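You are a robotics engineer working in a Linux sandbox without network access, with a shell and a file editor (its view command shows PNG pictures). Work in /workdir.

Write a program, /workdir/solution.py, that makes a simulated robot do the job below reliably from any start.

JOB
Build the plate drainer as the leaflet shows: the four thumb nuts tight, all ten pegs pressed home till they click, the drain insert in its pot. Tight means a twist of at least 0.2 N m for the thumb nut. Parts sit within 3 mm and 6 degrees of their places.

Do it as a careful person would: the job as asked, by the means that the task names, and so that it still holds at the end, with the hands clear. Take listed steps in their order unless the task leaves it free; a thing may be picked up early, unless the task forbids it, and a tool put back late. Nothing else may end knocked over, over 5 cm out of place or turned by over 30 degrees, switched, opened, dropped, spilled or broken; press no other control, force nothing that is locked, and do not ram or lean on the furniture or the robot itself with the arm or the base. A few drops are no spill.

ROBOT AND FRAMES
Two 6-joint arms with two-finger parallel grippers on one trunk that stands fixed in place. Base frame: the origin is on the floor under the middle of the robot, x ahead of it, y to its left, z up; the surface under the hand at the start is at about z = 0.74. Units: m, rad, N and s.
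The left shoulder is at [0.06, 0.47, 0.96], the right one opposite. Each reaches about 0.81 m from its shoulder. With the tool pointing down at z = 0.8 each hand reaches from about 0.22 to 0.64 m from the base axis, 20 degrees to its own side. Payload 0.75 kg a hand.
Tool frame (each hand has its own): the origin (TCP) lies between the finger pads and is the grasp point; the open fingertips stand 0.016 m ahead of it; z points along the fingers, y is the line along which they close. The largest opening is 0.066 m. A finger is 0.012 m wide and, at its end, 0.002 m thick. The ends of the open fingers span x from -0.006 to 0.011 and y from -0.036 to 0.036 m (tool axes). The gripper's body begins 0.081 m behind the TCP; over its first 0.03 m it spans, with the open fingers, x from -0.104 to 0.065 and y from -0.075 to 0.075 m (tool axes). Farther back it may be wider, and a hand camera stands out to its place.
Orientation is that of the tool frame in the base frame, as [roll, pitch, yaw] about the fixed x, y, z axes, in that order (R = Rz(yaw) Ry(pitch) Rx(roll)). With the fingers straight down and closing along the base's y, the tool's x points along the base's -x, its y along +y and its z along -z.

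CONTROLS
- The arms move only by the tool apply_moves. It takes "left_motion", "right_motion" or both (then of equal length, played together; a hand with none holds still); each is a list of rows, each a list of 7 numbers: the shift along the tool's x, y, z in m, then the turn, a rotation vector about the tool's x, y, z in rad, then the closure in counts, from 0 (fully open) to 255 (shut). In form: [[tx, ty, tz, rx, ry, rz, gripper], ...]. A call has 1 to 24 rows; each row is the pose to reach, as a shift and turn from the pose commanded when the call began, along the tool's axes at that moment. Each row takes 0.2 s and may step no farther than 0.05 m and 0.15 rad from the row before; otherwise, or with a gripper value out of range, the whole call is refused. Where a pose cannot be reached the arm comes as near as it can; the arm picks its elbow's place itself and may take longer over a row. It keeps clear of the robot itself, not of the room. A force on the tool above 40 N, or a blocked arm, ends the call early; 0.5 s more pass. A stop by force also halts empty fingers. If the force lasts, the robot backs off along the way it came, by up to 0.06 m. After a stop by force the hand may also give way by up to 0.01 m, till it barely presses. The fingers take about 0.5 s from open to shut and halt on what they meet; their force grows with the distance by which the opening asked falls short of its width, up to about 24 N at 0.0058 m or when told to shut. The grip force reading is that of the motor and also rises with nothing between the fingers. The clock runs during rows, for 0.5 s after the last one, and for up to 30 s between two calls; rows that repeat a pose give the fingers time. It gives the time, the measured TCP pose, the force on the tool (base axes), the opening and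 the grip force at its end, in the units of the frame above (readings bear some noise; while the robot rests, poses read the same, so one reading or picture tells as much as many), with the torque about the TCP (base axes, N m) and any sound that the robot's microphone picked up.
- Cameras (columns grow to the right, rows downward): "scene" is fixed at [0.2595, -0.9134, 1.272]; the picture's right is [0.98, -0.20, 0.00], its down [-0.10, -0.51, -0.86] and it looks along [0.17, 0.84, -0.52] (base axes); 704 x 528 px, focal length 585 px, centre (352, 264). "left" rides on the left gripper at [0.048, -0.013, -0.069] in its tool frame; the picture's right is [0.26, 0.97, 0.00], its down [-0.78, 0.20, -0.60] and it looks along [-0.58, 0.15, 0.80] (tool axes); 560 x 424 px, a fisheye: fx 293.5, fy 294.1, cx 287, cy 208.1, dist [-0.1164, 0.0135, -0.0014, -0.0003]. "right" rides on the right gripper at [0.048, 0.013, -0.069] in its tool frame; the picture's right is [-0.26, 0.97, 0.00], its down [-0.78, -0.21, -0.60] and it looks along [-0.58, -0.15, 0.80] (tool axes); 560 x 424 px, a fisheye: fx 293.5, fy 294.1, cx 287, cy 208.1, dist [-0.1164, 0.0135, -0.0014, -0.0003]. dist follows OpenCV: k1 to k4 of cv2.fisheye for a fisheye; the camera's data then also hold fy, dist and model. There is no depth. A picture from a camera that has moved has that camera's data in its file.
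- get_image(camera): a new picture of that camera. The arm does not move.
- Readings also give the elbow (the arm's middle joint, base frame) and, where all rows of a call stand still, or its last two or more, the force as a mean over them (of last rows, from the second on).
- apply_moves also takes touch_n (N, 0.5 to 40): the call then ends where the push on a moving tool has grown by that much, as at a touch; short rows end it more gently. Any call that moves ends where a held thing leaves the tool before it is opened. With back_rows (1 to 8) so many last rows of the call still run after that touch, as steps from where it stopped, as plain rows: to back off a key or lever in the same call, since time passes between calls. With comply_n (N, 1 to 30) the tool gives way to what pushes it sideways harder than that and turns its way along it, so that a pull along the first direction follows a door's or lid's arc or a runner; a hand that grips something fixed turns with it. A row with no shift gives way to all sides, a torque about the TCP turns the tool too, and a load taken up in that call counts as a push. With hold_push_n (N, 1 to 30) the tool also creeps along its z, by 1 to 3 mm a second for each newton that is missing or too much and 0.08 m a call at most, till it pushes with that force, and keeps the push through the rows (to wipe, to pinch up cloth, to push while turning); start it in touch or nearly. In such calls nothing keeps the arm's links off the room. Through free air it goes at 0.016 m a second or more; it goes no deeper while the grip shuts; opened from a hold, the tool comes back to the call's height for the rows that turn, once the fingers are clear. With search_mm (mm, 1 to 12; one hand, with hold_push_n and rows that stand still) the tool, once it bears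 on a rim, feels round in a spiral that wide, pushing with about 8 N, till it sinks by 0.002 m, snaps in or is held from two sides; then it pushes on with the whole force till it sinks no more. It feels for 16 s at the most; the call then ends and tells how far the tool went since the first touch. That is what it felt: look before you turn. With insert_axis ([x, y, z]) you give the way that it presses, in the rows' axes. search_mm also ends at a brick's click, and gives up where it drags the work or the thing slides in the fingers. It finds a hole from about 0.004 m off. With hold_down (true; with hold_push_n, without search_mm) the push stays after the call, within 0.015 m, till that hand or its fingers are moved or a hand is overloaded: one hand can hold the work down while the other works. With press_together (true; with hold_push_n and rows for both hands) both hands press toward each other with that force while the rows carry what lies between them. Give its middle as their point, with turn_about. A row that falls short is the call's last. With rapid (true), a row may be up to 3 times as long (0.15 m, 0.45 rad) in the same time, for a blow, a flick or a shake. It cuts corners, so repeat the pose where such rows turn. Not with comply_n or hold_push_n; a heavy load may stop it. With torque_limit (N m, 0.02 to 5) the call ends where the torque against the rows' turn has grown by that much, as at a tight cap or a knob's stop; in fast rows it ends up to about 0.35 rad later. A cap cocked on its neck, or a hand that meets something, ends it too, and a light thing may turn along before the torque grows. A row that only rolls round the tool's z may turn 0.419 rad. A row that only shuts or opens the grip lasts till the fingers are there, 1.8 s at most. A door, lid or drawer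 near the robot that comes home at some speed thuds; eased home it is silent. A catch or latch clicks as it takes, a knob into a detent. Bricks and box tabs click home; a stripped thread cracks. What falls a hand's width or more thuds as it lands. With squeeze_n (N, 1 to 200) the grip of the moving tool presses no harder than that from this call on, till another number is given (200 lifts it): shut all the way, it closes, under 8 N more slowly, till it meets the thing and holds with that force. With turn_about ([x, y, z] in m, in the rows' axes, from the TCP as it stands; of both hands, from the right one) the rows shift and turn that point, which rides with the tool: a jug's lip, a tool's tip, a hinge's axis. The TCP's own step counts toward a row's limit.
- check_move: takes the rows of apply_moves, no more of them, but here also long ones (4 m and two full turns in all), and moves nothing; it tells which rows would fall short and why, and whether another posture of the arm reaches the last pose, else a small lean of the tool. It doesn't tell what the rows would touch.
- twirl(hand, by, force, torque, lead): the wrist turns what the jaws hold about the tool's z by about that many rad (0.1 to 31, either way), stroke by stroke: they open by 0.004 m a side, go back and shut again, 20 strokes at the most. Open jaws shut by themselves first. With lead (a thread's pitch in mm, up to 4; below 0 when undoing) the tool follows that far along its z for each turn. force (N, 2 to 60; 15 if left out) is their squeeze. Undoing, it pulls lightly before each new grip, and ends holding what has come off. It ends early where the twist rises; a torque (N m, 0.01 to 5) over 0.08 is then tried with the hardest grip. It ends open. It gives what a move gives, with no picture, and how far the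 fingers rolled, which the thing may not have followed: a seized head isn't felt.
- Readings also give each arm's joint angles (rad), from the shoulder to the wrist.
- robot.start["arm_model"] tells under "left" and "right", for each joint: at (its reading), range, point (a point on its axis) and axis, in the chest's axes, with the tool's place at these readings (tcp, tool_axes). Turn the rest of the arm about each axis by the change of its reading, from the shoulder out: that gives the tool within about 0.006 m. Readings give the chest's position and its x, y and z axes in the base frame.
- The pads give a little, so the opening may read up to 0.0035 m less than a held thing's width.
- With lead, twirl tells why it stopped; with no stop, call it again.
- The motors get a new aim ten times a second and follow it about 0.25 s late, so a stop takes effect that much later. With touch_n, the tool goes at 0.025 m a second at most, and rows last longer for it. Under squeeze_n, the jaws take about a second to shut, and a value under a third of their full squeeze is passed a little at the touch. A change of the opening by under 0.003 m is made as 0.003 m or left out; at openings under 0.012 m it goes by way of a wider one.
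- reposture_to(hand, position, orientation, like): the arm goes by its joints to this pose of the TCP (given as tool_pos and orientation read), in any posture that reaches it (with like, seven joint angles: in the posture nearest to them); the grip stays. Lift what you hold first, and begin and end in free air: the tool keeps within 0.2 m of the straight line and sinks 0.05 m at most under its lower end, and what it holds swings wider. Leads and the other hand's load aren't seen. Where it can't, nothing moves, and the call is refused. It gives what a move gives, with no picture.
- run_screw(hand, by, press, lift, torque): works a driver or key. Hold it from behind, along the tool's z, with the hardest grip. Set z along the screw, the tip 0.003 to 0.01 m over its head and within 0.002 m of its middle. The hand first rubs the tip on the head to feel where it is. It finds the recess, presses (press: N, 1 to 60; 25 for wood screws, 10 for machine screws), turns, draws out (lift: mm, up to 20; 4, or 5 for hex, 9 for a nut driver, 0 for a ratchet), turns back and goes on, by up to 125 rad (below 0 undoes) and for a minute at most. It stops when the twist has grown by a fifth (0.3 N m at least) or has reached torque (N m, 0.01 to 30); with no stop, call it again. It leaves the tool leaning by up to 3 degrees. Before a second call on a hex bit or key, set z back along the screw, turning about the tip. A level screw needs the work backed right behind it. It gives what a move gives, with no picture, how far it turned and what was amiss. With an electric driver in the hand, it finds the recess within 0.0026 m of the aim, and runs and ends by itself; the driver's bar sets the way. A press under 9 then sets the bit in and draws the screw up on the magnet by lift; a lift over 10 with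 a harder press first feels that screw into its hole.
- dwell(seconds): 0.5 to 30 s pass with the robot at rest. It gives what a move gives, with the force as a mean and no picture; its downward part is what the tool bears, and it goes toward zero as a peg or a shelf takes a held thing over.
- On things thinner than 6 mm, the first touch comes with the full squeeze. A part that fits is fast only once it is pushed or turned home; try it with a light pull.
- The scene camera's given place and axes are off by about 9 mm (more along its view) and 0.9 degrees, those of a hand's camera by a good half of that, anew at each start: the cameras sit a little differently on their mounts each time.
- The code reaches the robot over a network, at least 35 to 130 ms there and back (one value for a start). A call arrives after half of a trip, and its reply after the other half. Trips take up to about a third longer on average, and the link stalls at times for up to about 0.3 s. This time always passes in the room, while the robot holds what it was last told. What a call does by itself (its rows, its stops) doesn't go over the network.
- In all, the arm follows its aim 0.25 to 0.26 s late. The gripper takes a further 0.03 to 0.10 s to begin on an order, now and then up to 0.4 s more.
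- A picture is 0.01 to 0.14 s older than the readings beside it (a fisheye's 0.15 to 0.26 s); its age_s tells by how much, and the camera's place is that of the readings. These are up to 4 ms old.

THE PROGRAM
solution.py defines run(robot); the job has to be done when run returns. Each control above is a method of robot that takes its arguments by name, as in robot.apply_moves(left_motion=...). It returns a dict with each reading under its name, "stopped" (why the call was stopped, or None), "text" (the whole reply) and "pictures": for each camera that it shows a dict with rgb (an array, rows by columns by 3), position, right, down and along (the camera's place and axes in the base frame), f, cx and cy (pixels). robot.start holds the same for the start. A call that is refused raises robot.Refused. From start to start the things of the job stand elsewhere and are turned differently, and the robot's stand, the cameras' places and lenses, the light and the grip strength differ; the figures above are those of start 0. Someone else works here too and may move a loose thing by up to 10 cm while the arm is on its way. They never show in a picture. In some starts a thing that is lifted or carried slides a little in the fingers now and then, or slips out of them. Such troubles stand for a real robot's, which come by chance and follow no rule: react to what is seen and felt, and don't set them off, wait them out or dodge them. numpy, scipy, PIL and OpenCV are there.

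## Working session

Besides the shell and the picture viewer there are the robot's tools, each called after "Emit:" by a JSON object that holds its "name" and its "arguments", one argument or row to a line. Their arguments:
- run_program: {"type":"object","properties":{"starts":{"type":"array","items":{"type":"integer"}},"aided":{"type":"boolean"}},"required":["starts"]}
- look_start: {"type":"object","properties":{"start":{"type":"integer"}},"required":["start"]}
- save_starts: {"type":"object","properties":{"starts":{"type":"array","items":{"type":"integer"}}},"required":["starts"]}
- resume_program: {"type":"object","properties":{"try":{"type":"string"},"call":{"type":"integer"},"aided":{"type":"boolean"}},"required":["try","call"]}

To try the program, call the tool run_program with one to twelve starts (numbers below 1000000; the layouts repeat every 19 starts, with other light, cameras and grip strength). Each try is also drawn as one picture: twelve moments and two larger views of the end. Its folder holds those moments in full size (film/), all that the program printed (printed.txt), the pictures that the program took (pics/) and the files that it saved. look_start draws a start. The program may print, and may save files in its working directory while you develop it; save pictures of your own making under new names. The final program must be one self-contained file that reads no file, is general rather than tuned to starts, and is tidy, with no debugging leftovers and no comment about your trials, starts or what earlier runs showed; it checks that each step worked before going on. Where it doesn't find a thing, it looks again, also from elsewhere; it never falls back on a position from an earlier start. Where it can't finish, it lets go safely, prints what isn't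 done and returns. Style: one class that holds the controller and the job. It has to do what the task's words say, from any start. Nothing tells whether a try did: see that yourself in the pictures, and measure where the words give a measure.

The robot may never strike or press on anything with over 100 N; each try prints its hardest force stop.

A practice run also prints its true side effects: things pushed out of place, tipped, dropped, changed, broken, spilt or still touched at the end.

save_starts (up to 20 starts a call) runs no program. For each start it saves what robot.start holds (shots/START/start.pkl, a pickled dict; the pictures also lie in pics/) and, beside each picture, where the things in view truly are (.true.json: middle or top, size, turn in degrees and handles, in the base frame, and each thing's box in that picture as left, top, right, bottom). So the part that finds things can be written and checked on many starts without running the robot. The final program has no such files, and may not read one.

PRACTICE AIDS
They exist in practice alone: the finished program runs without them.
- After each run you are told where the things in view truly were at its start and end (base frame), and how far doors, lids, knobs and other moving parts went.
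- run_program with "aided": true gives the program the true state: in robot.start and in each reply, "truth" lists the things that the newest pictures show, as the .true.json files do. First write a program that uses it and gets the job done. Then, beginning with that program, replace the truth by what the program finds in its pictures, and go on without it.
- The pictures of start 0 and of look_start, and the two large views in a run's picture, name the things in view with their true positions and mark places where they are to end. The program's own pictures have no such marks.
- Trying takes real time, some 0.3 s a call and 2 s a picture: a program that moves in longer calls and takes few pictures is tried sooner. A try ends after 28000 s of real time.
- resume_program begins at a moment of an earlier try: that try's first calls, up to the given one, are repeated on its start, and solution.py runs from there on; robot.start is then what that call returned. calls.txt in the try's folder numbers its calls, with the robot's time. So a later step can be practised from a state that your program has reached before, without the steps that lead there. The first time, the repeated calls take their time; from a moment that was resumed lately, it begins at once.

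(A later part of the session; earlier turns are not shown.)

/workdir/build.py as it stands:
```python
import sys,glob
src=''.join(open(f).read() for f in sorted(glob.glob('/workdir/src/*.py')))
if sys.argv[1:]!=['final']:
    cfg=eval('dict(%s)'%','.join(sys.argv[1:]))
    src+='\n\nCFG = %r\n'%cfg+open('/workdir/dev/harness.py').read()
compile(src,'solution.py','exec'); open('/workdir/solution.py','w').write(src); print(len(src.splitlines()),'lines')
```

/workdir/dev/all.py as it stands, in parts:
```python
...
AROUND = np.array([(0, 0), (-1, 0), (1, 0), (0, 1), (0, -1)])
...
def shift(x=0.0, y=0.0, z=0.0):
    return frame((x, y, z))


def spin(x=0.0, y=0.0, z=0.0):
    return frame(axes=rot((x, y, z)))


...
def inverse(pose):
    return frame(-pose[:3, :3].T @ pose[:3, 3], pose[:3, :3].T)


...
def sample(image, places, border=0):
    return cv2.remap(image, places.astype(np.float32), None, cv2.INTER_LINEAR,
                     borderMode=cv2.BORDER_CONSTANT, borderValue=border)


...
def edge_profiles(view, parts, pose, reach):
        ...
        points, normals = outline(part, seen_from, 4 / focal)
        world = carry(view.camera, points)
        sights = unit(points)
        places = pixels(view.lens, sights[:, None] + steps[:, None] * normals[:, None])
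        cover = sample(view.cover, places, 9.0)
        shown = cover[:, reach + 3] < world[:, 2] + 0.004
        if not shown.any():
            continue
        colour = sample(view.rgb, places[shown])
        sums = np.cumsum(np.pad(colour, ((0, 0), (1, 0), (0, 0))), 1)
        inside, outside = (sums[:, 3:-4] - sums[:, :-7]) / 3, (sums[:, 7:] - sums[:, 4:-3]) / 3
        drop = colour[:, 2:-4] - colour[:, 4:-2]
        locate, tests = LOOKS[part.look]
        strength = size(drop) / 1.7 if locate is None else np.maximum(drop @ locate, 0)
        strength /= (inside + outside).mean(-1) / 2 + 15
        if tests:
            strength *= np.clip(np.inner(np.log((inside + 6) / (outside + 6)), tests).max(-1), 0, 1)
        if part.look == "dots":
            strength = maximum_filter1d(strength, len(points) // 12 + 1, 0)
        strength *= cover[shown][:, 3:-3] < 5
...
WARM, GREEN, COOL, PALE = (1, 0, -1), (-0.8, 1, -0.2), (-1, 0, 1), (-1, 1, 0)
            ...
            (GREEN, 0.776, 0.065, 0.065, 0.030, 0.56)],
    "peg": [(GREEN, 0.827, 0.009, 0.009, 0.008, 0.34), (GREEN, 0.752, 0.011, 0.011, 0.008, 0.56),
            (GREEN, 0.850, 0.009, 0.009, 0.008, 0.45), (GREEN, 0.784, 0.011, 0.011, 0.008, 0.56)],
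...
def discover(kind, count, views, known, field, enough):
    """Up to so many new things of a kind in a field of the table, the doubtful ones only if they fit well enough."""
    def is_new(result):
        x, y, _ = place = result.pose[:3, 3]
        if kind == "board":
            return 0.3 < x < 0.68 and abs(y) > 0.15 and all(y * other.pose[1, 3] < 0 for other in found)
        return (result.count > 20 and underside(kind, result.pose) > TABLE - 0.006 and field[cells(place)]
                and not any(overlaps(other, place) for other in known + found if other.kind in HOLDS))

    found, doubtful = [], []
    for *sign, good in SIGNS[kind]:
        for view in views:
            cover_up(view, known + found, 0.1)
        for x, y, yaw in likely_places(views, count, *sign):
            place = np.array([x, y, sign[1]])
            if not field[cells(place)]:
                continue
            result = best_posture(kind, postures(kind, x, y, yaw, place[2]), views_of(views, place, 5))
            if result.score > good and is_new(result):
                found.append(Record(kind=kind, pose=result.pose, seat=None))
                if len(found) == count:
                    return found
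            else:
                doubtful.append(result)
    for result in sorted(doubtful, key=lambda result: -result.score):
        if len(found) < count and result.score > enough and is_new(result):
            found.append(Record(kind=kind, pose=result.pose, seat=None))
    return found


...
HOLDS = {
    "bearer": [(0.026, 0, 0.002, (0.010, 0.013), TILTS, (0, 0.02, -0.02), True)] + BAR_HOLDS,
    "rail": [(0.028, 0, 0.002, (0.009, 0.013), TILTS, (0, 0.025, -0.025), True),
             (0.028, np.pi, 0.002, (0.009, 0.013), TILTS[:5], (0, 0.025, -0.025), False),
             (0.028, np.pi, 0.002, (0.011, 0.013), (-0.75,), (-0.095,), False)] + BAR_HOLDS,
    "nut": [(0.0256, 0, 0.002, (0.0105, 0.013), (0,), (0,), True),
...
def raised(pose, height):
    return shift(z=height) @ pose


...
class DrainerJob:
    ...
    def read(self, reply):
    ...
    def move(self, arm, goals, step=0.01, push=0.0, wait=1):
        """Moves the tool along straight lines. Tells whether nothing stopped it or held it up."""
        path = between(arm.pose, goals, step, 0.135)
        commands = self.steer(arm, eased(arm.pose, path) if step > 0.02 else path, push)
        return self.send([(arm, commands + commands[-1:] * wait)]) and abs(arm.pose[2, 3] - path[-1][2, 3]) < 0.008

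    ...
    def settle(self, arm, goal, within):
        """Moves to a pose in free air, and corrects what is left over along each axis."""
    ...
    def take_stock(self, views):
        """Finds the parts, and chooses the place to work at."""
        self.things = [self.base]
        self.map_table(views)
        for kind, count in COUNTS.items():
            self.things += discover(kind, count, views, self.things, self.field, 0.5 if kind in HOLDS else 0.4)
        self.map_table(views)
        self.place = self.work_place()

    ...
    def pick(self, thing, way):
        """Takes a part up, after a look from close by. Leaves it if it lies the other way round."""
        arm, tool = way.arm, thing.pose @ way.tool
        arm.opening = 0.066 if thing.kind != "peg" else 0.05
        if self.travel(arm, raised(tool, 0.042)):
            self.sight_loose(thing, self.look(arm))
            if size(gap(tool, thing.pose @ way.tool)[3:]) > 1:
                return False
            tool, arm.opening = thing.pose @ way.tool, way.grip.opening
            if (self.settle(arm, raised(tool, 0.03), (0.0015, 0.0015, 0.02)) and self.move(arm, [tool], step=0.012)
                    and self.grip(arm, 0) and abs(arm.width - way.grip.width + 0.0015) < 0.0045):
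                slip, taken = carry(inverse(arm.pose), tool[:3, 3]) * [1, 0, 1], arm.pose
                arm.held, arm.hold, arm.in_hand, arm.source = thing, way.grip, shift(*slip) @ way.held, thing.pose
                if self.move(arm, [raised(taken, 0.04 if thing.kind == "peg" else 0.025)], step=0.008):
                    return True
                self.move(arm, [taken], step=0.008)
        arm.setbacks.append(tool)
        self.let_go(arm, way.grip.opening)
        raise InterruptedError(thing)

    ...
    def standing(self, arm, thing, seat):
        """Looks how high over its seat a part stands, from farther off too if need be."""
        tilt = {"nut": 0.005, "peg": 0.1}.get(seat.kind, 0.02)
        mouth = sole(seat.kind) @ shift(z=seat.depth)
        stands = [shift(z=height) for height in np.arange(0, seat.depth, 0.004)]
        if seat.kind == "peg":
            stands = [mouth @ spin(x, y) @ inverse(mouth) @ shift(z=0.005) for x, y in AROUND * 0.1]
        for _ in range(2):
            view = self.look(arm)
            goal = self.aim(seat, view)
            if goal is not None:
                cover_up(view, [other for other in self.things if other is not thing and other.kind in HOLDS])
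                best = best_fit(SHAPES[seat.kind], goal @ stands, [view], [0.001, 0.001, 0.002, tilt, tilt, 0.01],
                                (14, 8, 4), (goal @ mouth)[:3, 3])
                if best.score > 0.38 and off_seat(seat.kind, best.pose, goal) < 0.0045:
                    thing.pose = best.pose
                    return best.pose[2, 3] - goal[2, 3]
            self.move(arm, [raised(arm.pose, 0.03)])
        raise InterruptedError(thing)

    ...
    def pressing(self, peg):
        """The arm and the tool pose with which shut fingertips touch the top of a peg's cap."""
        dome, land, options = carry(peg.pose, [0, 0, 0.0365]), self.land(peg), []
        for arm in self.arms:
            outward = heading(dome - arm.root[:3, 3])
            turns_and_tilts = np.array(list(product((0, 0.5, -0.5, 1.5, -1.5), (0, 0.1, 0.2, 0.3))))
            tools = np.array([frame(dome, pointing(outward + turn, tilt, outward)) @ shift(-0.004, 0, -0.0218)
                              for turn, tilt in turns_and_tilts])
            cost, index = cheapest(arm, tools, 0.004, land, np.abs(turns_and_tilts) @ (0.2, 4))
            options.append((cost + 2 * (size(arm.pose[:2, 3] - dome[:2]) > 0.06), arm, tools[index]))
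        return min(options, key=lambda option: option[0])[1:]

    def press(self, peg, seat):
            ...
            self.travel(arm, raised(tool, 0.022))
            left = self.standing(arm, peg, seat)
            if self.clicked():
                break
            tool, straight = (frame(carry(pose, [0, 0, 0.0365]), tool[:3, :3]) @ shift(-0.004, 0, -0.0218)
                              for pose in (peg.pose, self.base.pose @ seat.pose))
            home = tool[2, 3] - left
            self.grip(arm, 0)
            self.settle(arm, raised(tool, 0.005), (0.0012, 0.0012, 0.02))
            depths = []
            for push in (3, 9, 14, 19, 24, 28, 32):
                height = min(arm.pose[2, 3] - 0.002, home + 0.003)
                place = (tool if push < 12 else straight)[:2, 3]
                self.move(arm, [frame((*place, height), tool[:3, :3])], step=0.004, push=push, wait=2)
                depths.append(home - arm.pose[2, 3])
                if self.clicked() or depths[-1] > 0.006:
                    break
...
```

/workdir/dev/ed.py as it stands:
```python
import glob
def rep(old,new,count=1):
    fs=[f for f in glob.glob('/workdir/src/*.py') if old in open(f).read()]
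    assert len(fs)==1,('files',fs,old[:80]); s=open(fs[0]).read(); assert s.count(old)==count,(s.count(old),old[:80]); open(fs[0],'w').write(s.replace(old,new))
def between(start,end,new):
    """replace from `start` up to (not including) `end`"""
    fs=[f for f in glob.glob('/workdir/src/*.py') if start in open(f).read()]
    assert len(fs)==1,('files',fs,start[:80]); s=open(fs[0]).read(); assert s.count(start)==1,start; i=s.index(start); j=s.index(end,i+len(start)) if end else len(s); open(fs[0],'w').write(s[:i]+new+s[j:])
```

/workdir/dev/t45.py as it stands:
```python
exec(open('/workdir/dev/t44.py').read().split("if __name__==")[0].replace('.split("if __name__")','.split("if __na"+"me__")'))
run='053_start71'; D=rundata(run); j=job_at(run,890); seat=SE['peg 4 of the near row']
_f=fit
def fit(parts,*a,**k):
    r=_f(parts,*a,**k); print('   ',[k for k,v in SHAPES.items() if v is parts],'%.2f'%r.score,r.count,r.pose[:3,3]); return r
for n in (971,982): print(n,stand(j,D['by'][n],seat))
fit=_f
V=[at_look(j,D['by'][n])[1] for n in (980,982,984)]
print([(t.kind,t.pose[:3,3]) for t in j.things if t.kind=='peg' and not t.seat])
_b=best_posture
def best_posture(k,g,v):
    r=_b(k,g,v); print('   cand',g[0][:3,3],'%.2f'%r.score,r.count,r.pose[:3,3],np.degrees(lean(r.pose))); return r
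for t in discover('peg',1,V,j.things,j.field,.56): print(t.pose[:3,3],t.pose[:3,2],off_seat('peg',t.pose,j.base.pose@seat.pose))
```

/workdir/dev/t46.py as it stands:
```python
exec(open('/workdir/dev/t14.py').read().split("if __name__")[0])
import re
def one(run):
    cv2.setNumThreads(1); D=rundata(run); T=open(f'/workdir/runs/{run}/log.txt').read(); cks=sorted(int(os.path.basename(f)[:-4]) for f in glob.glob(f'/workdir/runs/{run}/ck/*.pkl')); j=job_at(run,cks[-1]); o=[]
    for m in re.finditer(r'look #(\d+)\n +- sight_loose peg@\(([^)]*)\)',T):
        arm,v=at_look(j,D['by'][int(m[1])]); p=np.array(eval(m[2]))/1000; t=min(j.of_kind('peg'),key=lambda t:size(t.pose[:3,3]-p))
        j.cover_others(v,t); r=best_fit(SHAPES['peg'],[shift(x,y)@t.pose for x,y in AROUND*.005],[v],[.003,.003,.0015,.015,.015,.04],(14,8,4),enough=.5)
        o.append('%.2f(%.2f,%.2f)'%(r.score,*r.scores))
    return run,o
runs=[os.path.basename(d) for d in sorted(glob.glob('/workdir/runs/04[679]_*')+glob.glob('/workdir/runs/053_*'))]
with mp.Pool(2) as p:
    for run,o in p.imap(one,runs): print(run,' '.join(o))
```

View /workdir/v/s.png

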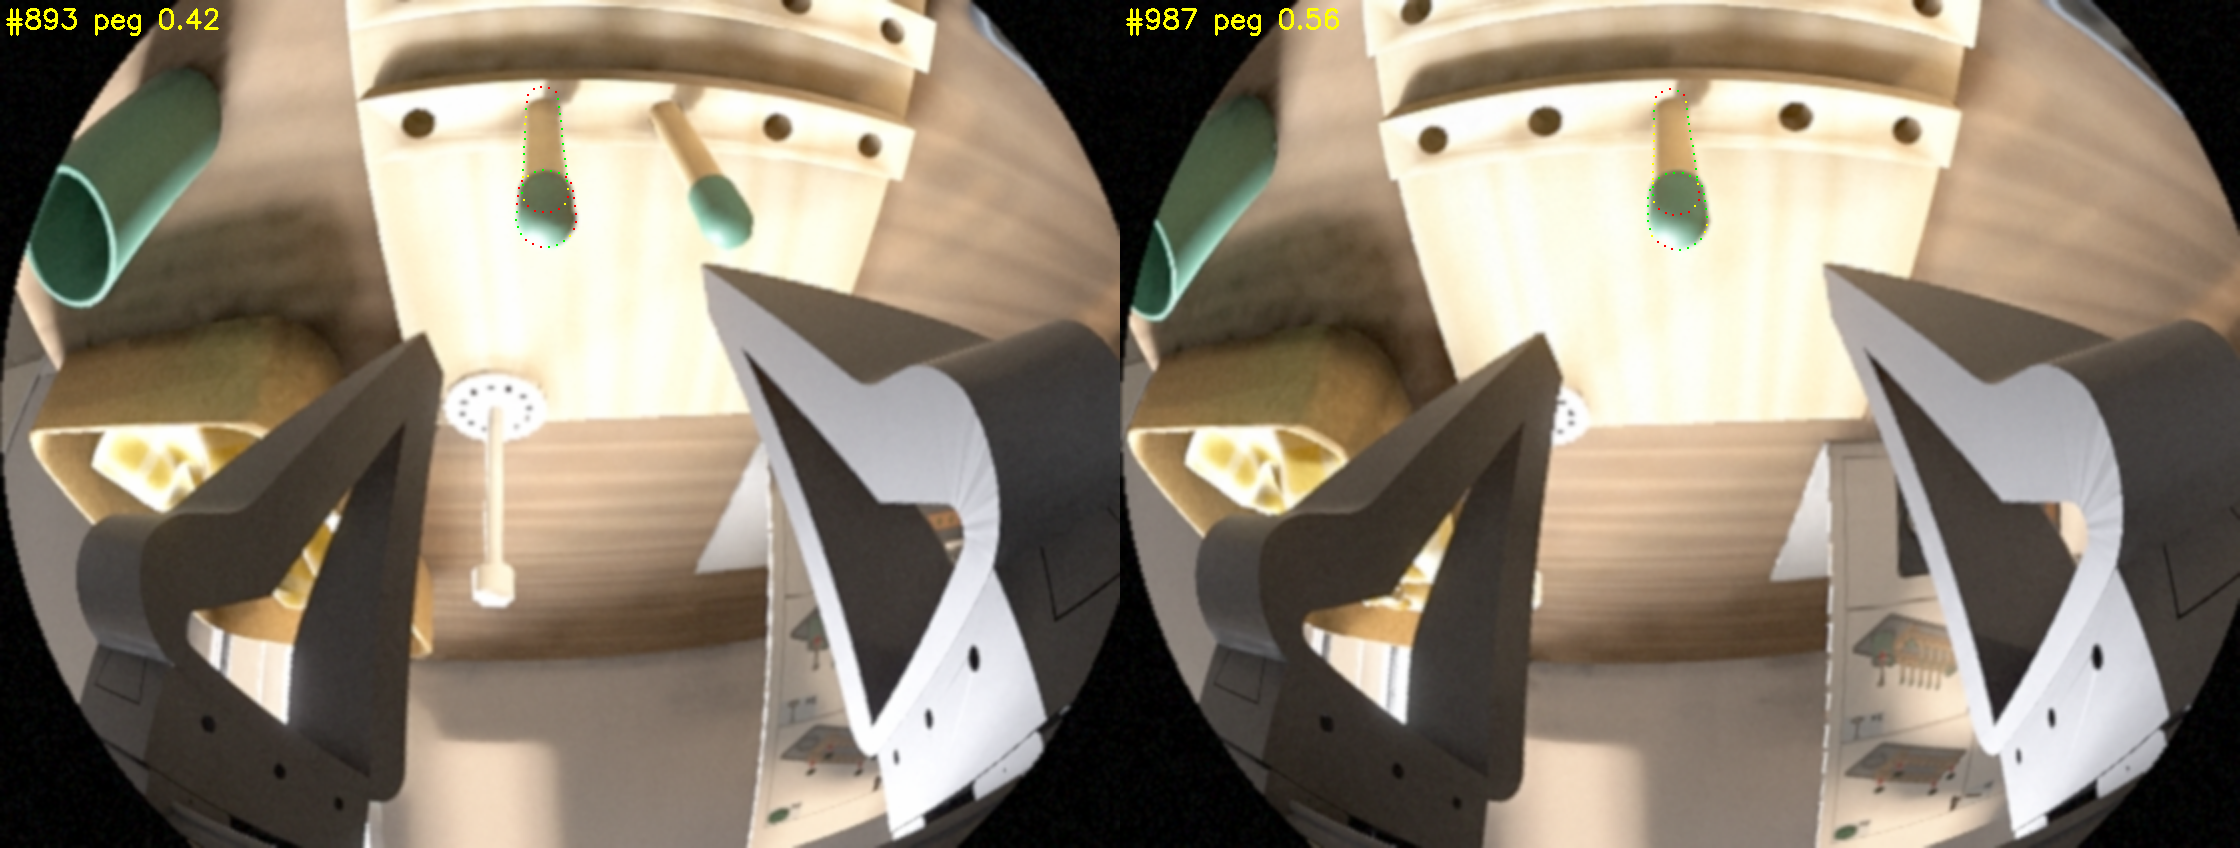

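```bash
cd /workdir && cat > dev/e1.py <<'EOF'
exec(open('/workdir/dev/ed.py').read())
rep('''        colour = sample(view.rgb, places[shown])
''','''        colour = sample(view.rgb, places[shown])
        if part.look == "green":  # glare bleaches the wood round it, so the red is given back
            colour[..., 0] += np.clip(colour[..., 0] - 235, 0, 20) * colour[..., 2] / 100
''')
rep('''            stands = [mouth @ spin(x, y) @ inverse(mouth) @ shift(z=0.005) for x, y in AROUND * 0.1]
''','''            stands = [mouth @ spin(x, y) @ inverse(mouth) @ shift(z=0.005)
                      for x, y in product((0, 0.06, -0.06, 0.12, -0.12), repeat=2)]
''')
rep('''np.abs(turns_and_tilts) @ (0.2, 4))''','''np.abs(turns_and_tilts) @ (0.2, 8))''')
rep('''self.settle(arm, raised(tool, 0.005), (0.0012''','''self.settle(arm, raised(tool, 0.008), (0.0012''')
EOF
python3 dev/e1.py; ./py dev/t46.py | tail -5;  ./py dev/t44.py 2>&1 | tail -14; (time ./py dev/t33.py > v/t33.out) 2>&1 | grep real; cat v/t33.out
```

```text
049_start56 
053_start65 0.83(0.92,0.67) 0.83(0.92,0.64) 0.72(0.79,0.58) 0.71(0.82,0.48) 0.74(0.78,0.64) 0.84(0.95,0.61) 0.76(0.84,0.58) 0.82(0.91,0.63) 0.78(0.88,0.51) 0.69(0.78,0.47)
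053_start67 0.79(0.86,0.60) 0.79(0.90,0.54) 0.78(0.91,0.49) 0.82(0.93,0.56) 0.81(0.92,0.54) 0.78(0.90,0.51) 0.79(0.90,0.54) 0.83(0.94,0.54) 0.81(0.94,0.50) 0.84(0.90,0.64)
053_start71 0.84(0.89,0.71) 0.86(0.95,0.68) 0.77(0.80,0.67) 0.80(0.85,0.63) 0.56(0.55,0.59) 0.58(0.59,0.55) 0.78(0.85,0.58) 0.54(0.49,0.71) 0.63(0.68,0.50) 0.67(0.74,0.50) 0.55(0.57,0.52) 0.15(0.11,0.30) 0.53(0.57,0.46) 0.15(0.09,0.36)
053_start73 0.70(0.76,0.46) 0.77(0.92,0.45) 0.74(0.85,0.51) 0.69(0.81,0.42) 0.78(0.93,0.41) 0.76(0.86,0.56) 0.76(0.91,0.41) 0.79(0.92,0.48) 0.75(0.87,0.48) 0.68(0.75,0.52)
049_start56 
053_start65 4.8(3,-1) 5.4(2,-2) 5.2(-1,0) 5.7(-2,1) 5.4(-2,2) 4.5(-1,-1) 6.0(-1,2) 5.6(-1,0) 5.0(-2,1) 4.7(-3,1)
053_start67 4.6(0,1) 5.3(-1,1) 6.0(2,1) 5.8(-3,0) 5.4(-2,0) 5.1(-1,1) 5.1(-1,3) 5.8(-2,1) 4.8(-0,0) 5.1(-3,-1)
053_start71 4.8(1,-1) 4.8(2,-1) 5.0(0,-1) 4.8(1,-1) 5.6(-4,1) 5.8(1,-2) 5.4(3,-4) 5.3(3,2) 6.0(-0,-1) 5.8(9,-3) 6.4(6,-3) 6.3(11,-5)
053_start73 5.4(-1,1) 5.3(2,-1) 5.6(-1,2) 5.1(-4,1) 5.1(-1,-0) 5.2(-1,0) 5.0(2,0) 4.9(-1,0) 5.3(-4,-0) 4.9(-2,-0)
918 [ 6.  -0.1 -1.4]
926 [ 6.6  3.6 -1.3]
936 [ 5.9  6.5 -1.8]
945 [ 5.8  8.5 -2.5]
953 [ 5.9  9.2 -2.6]
962 [ 6.2  9.  -4.1]
971 [ 5.7  0.3 10.6]
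982 [ 5.5  0.2 10.9]
[0.658  0.0896 0.7917] [-0.0002  0.      1.    ] 0.311530236908495
real	5m30.055s
start19(0) pot 0.85/0.00 peg 0.69 0.70/0.00 nut 0.78 0.80/0.00 rai 0.73 0.76/0.00 bea 0.76 0.84/0.27 ins 0.63/0.00 boa 0.80 0.85/0.00
start20(1) pot 0.88/0.00 peg 0.63 0.66/0.00 nut 0.60 0.69/0.00 rai 0.79 0.80/0.33 bea 0.76 0.81/0.00 ins 0.65/0.00 boa 0.81 0.91/0.24
start21(2) pot 0.87/0.00 peg 0.70 0.70/0.00 nut 0.76 0.80/0.00 rai 0.78 0.83/0.00 bea 0.71 0.82/0.32 ins 0.71/0.00 boa 0.83 0.88/0.00
start22(3) pot 0.84/0.00 peg 0.65 0.68/0.00 nut 0.78 0.84/0.00 rai 0.79 0.86/0.40 bea 0.77 0.83/0.32 ins 0.63/0.00 boa 0.87 0.91/0.00
start23(4) pot 0.87/0.00 peg 0.71 0.73/0.00 nut 0.76 0.77/0.00 rai 0.78 0.81/0.00 bea 0.81 0.86/0.00 ins 0.62/0.00 boa 0.89 0.89/0.00
start24(5) pot 0.87/0.00 peg 0.65 0.67/0.00 nut 0.71 0.73/0.00 rai 0.79 0.81/0.30 bea 0.73 0.75/0.31 ins 0.63/0.00 boa 0.84 0.92/0.00
start25(6) pot 0.89/0.00 peg 0.64 0.67/0.00 nut 0.79 0.79/0.00 rai 0.70 0.74/0.32 bea 0.73 0.75/0.36 ins 0.64/0.00 boa 0.81 0.86/0.00
start26(7) pot 0.72/0.00 peg 0.63 0.63/0.00 nut 0.73 0.75/0.00 rai 0.65 0.72/0.45 bea 0.68 0.84/0.34 ins 0.59/0.00 boa 0.78 0.88/0.00
start27(8) pot 0.84/0.00 peg 0.66 0.67/0.00 nut 0.75 0.80/0.00 rai 0.81 0.83/0.35 bea 0.77 0.82/0.22 ins 0.81/0.31 boa 0.82 0.92/0.00
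start28(9) pot 0.77/0.00 peg 0.64 0.65/0.00 nut 0.74 0.74/0.00 rai 0.67 0.67/0.31 bea 0.65 0.80/0.26 ins 0.75/0.00 boa 0.80 0.85/0.00
start29(10) pot 0.81/0.00 peg 0.68 0.70/0.00 nut 0.75 0.79/0.00 rai 0.79 0.83/0.36 bea 0.81 0.85/0.27 ins 0.75/0.00 boa 0.87 0.89/0.00
start30(11) pot 0.82/0.00 peg 0.67 0.70/0.00 nut 0.68 0.81/0.00 rai 0.71 0.76/0.34 bea 0.76 0.84/0.27 ins 0.65/0.00 boa 0.79 0.95/0.00
start31(12) pot 0.87/0.00 peg 0.73 0.73/0.00 nut 0.81 0.82/0.00 rai 0.80 0.83/0.39 bea 0.83 0.85/0.35 ins 0.70/0.00 boa 0.91 0.93/0.00
start33(14) pot 0.82/0.00 peg 0.73 0.74/0.00 nut 0.78 0.83/0.00 rai 0.83 0.83/0.00 bea 0.80 0.80/0.00 ins 0.70/0.00 boa 0.83 0.90/0.49
start34(15) pot 0.84/0.00 peg 0.68 0.68/0.00 nut 0.69 0.78/0.00 rai 0.73 0.73/0.29 bea 0.73 0.80/0.00 ins 0.61/0.27 boa 0.73 0.87/0.00
start35(16) pot 0.83/0.00 peg 0.64 0.65/0.00 nut 0.72 0.73/0.00 rai 0.67 0.69/0.00 bea 0.68 0.74/0.00 ins 0.60/0.00 boa 0.68 0.85/0.29
start36(17) pot 0.82/0.00 peg 0.70 0.70/0.00 nut 0.76 0.81/0.00 rai 0.74 0.78/0.32 bea 0.77 0.81/0.00 ins 0.66/0.00 boa 0.80 0.89/0.00
start37(18) pot 0.84/0.00 peg 0.67 0.68/0.00 nut 0.79 0.81/0.00 rai 0.82 0.83/0.00 bea 0.84 0.85/0.00 ins 0.64/0.00 boa 0.76 0.91/0.00
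start38(0) pot 0.90/0.00 peg 0.74 0.75/0.00 nut 0.77 0.81/0.00 rai 0.76 0.76/0.00 bea 0.70 0.81/0.21 ins 0.70/0.00 boa 0.85 0.89/0.00
start40(2) pot 0.80/0.00 peg 0.62 0.63/0.00 nut 0.65 0.68/0.00 rai 0.66 0.68/0.47 bea 0.61 0.78/0.51 ins 0.67/0.00 boa 0.80 0.83/0.56
start41(3) pot 0.80/0.00 peg 0.65 0.66/0.00 nut 0.75 0.75/0.00 rai 0.72 0.79/0.37 bea 0.81 0.81/0.22 ins 0.64/0.00 boa 0.86 0.88/0.00
start42(4) pot 0.84/0.00 peg 0.61 0.64/0.00 nut 0.67 0.69/0.00 rai 0.68 0.78/0.00 bea 0.75 0.77/0.00 ins 0.57/0.00 boa 0.75 0.76/0.00
start39(1) pot 0.93/0.00 peg 0.76 0.77/0.00 nut 0.63 0.79/0.00 rai 0.76 0.78/0.30 bea 0.74 0.81/0.00 ins 0.72/0.00 boa 0.86 0.87/0.00
start43(5) pot 0.85/0.00 peg 0.63 0.65/0.00 nut 0.63 0.73/0.00 rai 0.82 0.83/0.30 bea 0.71 0.84/0.44 ins 0.67/0.00 boa 0.83 0.86/0.00
start46(8) pot 0.87/0.00 peg 0.71 0.72/0.00 nut 0.75 0.79/0.00 rai 0.72 0.80/0.33 bea 0.76 0.76/0.57 ins 0.73/0.40 boa 0.86 0.88/0.00
start49(11) pot 0.80/0.00 peg 0.61 0.63/0.00 nut 0.57 0.76/0.00 rai 0.77 0.79/0.38 bea 0.77 0.77/0.00 ins 0.64/0.00 boa 0.84 0.85/0.19
start52(14) pot 0.75/0.00 peg 0.61 0.62/0.00 nut 0.69 0.76/0.00 rai 0.78 0.84/0.00 bea 0.76 0.84/0.40 ins 0.57/0.00 boa 0.84 0.90/0.00
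start54(16) pot 0.80/0.00 peg 0.46 0.50/0.00 nut 0.62 0.63/0.00 rai 0.86 0.89/0.00 bea 0.85 0.88/0.00 ins /0.40 boa 0.78 0.93/0.53
start55(17) pot 0.78/0.00 peg 0.67 0.67/0.00 nut 0.76 0.79/0.00 rai 0.84 0.84/0.34 bea 0.87 0.88/0.00 ins 0.52/0.18 boa 0.90 0.91/0.00
start59(2) pot 0.86/0.00 peg 0.59 0.65/0.00 nut 0.65 0.66/0.00 rai 0.76 0.84/0.00 bea 0.75 0.80/0.29 ins 0.69/0.00 boa 0.79 0.88/0.59
start44(6) pot 0.80/0.00 peg 0.62 0.65/0.00 nut 0.75 0.77/0.00 rai 0.78 0.83/0.34 bea 0.79 0.83/0.37 ins 0.67/0.00 boa 0.78 0.86/0.00
start45(7) pot 0.92/0.00 peg 0.69 0.72/0.00 nut 0.74 0.82/0.00 rai 0.78 0.82/0.32 bea 0.80 0.88/0.25 ins 0.71/0.00 boa 0.83 0.94/0.57
start48(10) pot 0.75/0.00 peg 0.58 0.58/0.00 nut 0.68 0.69/0.00 rai 0.78 0.84/0.38 bea 0.74 0.82/0.50 ins 0.59/0.00 boa 0.76 0.86/0.16
start51(13) pot 0.80/0.00 peg 0.67 0.68/0.00 nut 0.76 0.78/0.00 rai 0.79 0.82/0.00 bea 0.79 0.80/0.00 ins 0.64/0.00 boa 0.86 0.87/0.00
start47(9) pot 0.83/0.00 peg 0.66 0.67/0.00 nut 0.69 0.73/0.00 rai 0.69 0.79/0.34 bea 0.70 0.70/0.00 ins 0.75/0.00 boa 0.75 0.80/0.00
start50(12) pot 0.88/0.00 peg 0.71 0.73/0.00 nut 0.81 0.82/0.00 rai 0.73 0.74/0.37 bea 0.70 0.78/0.35 ins 0.71/0.00 boa 0.86 0.90/0.00
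start53(15) pot 0.89/0.00 peg 0.71 0.72/0.00 nut 0.69 0.78/0.00 rai 0.79 0.83/0.30 bea 0.75 0.78/0.22 ins 0.65/0.00 boa 0.69 0.87/0.00
start56(18) pot 0.81/0.00 peg 0.64 0.65/0.00 nut 0.72 0.73/0.00 rai 0.81 0.82/0.30 bea 0.76 0.81/0.30 ins 0.65/0.00 boa 0.81 0.89/0.00
```

```bash
cd /workdir && cat > dev/e1.py <<'EOF'
exec(open('/workdir/dev/ed.py').read())
rep('''(GREEN, 0.827, 0.009, 0.009, 0.008, 0.34)''','''(GREEN, 0.827, 0.009, 0.009, 0.008, 0.42)''')
rep('''            if result.score > good and is_new(result):''','''            if result.score > max(good, enough) and is_new(result):''')
rep('''            self.things += discover(kind, count, views, self.things, self.field, 0.5 if kind in HOLDS else 0.4)
''','''            enough = 0.42 if kind in ("peg", "board") else 0.5
            self.things += discover(kind, count, views, self.things, self.field, enough)
''')
rep('''        arm.opening = 0.066 if thing.kind != "peg" else 0.05
''','''        arm.opening = 0.066 if thing.kind != "peg" else 0.05
        arm.setbacks.append(tool)
''')
rep('''step=0.008):
                    return True
                self.move(arm, [taken], step=0.008)
        arm.setbacks.append(tool)
''','''step=0.008):
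                    arm.setbacks.pop()
                    return True
                self.move(arm, [taken], step=0.008)
''')
EOF
python3 dev/e1.py; ./py dev/t45.py | tail -22 | cut -c1-120; sed -n '/> install peg 1 of the far row/,/< install/p' runs/053_start71/log.txt | grep -v '  e(' | cut -c1-170 | head -90
```

```text
982 (np.float64(5.453668944906176), np.float64(0.15799349292057357), np.float64(10.899734227032756))
[('peg', array([ 0.5262, -0.2601,  0.793 ]))]
   cand [0.36  0.06  0.793] 0.17 99 [0.3576 0.0611 0.7934] 0.02996383921721579
   cand [ 0.6   -0.033  0.793] 0.22 41 [ 0.5962 -0.0348  0.7904] 0.009457642036839891
   cand [0.639 0.087 0.793] 0.26 37 [0.6396 0.0878 0.7937] 0.0065395157938185795
   cand [0.657 0.111 0.793] 0.28 36 [0.6558 0.1114 0.7921] 0.0035224934498471003
   cand [ 0.675 -0.06   0.793] 0.29 37 [ 0.6732 -0.0609  0.7916] 0.0053692772507972185
   cand [0.717 0.156 0.793] 0.25 34 [0.7168 0.1574 0.793 ] 0.006601713728005481
   cand [0.357 0.099 0.793] 0.09 55 [0.355  0.0992 0.7927] 0.00983686992728636
   cand [0.378 0.168 0.793] 0.13 15 [0.3777 0.168  0.7929] 0.0004096521260588085
   cand [0.66  0.09  0.793] 0.40 36 [0.658  0.0896 0.7917] 0.00998552452047697
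   cand [0.347 0.078 0.752] 0.22 96 [0.3706 0.0471 0.7649] 66.9547773461224
   cand [0.353 0.099 0.752] 0.32 48 [0.3574 0.0956 0.7652] 67.15448250591471
   cand [0.353 0.039 0.752] 0.21 157 [0.3803 0.0671 0.7658] 67.90340537008233
   cand [0.371 0.036 0.752] 0.19 158 [0.4079 0.0053 0.7654] 66.61838885313281
   cand [ 0.452 -0.186  0.752] 0.38 100 [ 0.4856 -0.2179  0.7549] 87.44080293278583
   cand [ 0.275 -0.015  0.752] 0.38 111 [0.3084 0.018  0.7521] 89.5399276675476
   cand [ 0.443 -0.249  0.752] 0.34 96 [ 0.4745 -0.2137  0.7517] 89.84513420800683
   cand [ 0.494 -0.183  0.752] 0.42 93 [ 0.5151 -0.2133  0.7664] 70.30543720637218
   cand [ 0.449 -0.294  0.752] 0.39 26 [ 0.4697 -0.2609  0.7508] 89.37959848830614
   cand [0.357 0.063 0.816] 0.77 136 [0.3527 0.0594 0.8156] 8.027056691548692
[0.3527 0.0594 0.8156] [0.114  0.0806 0.9902] 0.0009358698677545175
> install peg 1 of the far row
  > pick peg@(476.0,-335.7,793.5) l0 right a-0.68 r0.0 o30 c15.3
    > travel right (477.3,-330.8,879.2)l38
      #583 961.2 app L14 (286.8,418.7,1020.8) s0.348 q5=-0.23 F[6, -2, 2] Tz0.00 w40.3
      #584 962.0 rep R0 (285.9,-418.5,1022.2) s0.350 q5=0.20 F[-2, -1, -3] Tz0.02 w41.3
      #585 966.9 app R20 (475.0,-331.7,880.3) s0.522 q5=2.41 F[0, 0, 3] Tz0.00 w50.2
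      #586 967.9 app R2 (475.0,-331.6,879.1) s0.522 q5=2.41 F[0, 0, 2] Tz-0.00 w50.2
    < travel True
    look #587
    - sight_loose peg@(476.0,-335.7,793.5) l0 = None [1 fits s0.74 n73 d(-0.9,1.7,0.6) r(-0.7,-1.4,1.1)]
    #588 969.2 app R3 (476.0,-329.2,867.8) s0.523 q5=2.42 F[-6, -4, 1] Tz0.01 w29.4
    #589 970.6 app R4 (474.0,-330.6,835.4) s0.520 q5=2.44 F[-4, -1, 1] Tz0.01 w29.4
    #590 971.9 app R1 (474.5,-330.6,835.3) s0.520 q5=2.45 F[-2, -2, 0] Tz0.03 w10.9
    #591 973.8 app R7 (475.0,-330.7,874.4) s0.524 q5=2.41 F[0, 1, -5] Tz0.01 w10.6
  < pick True
  > fit_in right peg 1 of the far row
    > start right peg 1 of the far row
    < start False
    > swivel right -0.68
      > travel right (414.2,-425.8,843.6)l38
        #592 976.8 app R11 (413.6,-426.5,839.7) s0.466 q5=2.73 F[3, 1, 2] Tz-0.01 w10.6
      < travel True
      #593 978.2 app R4 (414.2,-426.6,823.9) s0.465 q5=2.75 F[3, 2, 18] Tz-0.10 w10.9
      #594 980.6 app R9 (414.5,-426.6,824.0) s0.465 q5=2.75 F[-4, 0, 12] Tz-0.07 w10.9
      #595 982.0 app R4 (415.2,-426.4,843.0) s0.466 q5=2.73 F[-1, 0, -5] Tz0.03 w10.9
    < swivel None
    > start right peg 1 of the far row
    < start False
    > swivel right -0.68
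      > travel right (414.2,-425.8,843.6)l38
        #596 984.1 app R7 (411.5,-425.4,842.2) s0.464 q5=2.73 F[8, 2, -4] Tz0.01 w10.9
      < travel True
      #597 985.6 app R5 (412.7,-425.4,823.9) s0.464 q5=2.75 F[-7, -1, 14] Tz-0.10 w10.9
      #598 988.0 app R9 (413.2,-425.3,823.9) s0.465 q5=2.75 F[-8, -1, 13] Tz-0.11 w10.9
      #599 989.4 app R4 (414.6,-424.7,842.9) s0.468 q5=2.73 F[-1, -1, -5] Tz0.01 w10.9
    < swivel None
    > start right peg 1 of the far row
    < start False
    > swivel right -0.68
      > travel right (414.2,-425.8,843.6)l38
        #600 991.6 app R7 (412.5,-425.5,842.8) s0.466 q5=2.73 F[9, 2, -4] Tz0.04 w10.9
      < travel True
      #601 993.2 app R5 (412.0,-425.9,822.9) s0.463 q5=2.75 F[2, 3, 16] Tz-0.03 w10.9
      #602 995.6 app R9 (411.8,-425.6,822.8) s0.463 q5=2.75 F[0, 1, 13] Tz-0.09 w10.9
      #603 997.0 app R4 (411.7,-425.7,841.9) s0.464 q5=2.73 F[0, 0, -4] Tz-0.00 w10.9
    < swivel None
    > start right peg 1 of the far row
    < start False
    > set_aside right
      > put_down right (528.0,12.0,782.5)l0 (528.0,12.0,782.5)l0
        > travel right (524.9,10.9,848.6)l39
          #604 1001.9 app R20 (542.7,-140.6,880.8) s0.544 q5=1.29 F[2, 1, 4] Tz0.08 w10.6
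          #605 1004.6 app R11 (525.3,11.9,850.5) s0.558 q5=0.78 F[-7, -8, 1] Tz0.11 w10.6
        < travel True
        look #606
        - sight_held right = True [1 fits s0.76 n89 d(-0.3,0.3,-0.1) r(-0.1,-7.8,0.1)]
        #607 1006.3 app R5 (524.3,11.1,823.4) s0.556 q5=0.82 F[-2, -1, 5] Tz0.04 w10.6
        > let_go right 0.0276
          #608 1007.6 app R1 (524.4,11.1,823.3) s0.556 q5=0.82 F[2, 1, -2] Tz0.02 w27.8
          #609 1009.2 app R5 (516.9,9.7,871.6) s0.551 q5=0.79 F[7, 8, -3] Tz0.00 w27.8
        < let_go None
        look #610
        - sight_loose peg@(527.4,12.6,782.5) l0 = None [1 fits s0.81 n77 d(2.5,1.1,1.3) r(-3.7,2.1,0.3)]
      < put_down None
    < set_aside None
    > find_base 
      > travel left (391.5,43.4,900.0)l11
        #611 1014.0 app R20 (290.4,-420.0,1021.1) s0.352 q5=0.19 F[6, 3, 2] Tz0.02 w27.8
        #612 1014.8 app R1 (290.2,-420.0,1021.0) s0.352 q5=0.19 F[6, 1, 2] Tz0.04 w27.8
        #613 1019.4 app L20 (396.8,68.8,921.6) s0.511 q5=1.40 F[-5, 8, 0] Tz0.00 w65.9
        #614 1021.0 app L5 (389.2,43.6,899.0) s0.516 q5=1.48 F[0, 0, 3] Tz-0.01 w65.9
      < travel True
      look #615
      > travel left (391.5,43.4,900.0)l11
        #616 1025.3 app L18 (392.0,43.3,899.0) s0.519 q5=-0.01 F[-6, 8, 0] Tz0.07 w65.9
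      < travel True
      look #617
      > travel left (391.5,43.4,900.0)l11
        #618 1029.7 app L18 (391.2,44.6,901.5) s0.517 q5=-1.51 F[6, -8, -2] Tz0.07 w65.9
      < travel True
      look #619
    < find_base None
    > bring_base 
    < bring_base None
  < fit_in None
  > pick peg@(529.9,13.7,783.9) l0 left a-0.52 r0.0 o30 c1.9
    > travel left (531.4,12.7,861.5)l30
      #620 1040.2 app L16 (530.9,12.9,860.7) s0.561 q5=-0.19 F[1, -2, 3] Tz-0.04 w49.9
    < travel True
    look #621
```

```bash
cd /workdir && python3 build.py && awk 'length>120' src/*.py && wc -l src/*.py solution.py && ls
```

```text
2230 lines
   148 src/a_geo.py
   114 src/b_shape.py
   232 src/c_vision.py
   199 src/d_find.py
   269 src/e_plan.py
   750 src/f_job.py
   399 src/g_fit.py
  2230 solution.py
  4341 total
build.py
dev
ex
pics
py
runs
shots
solution.py
src
start0
v
```

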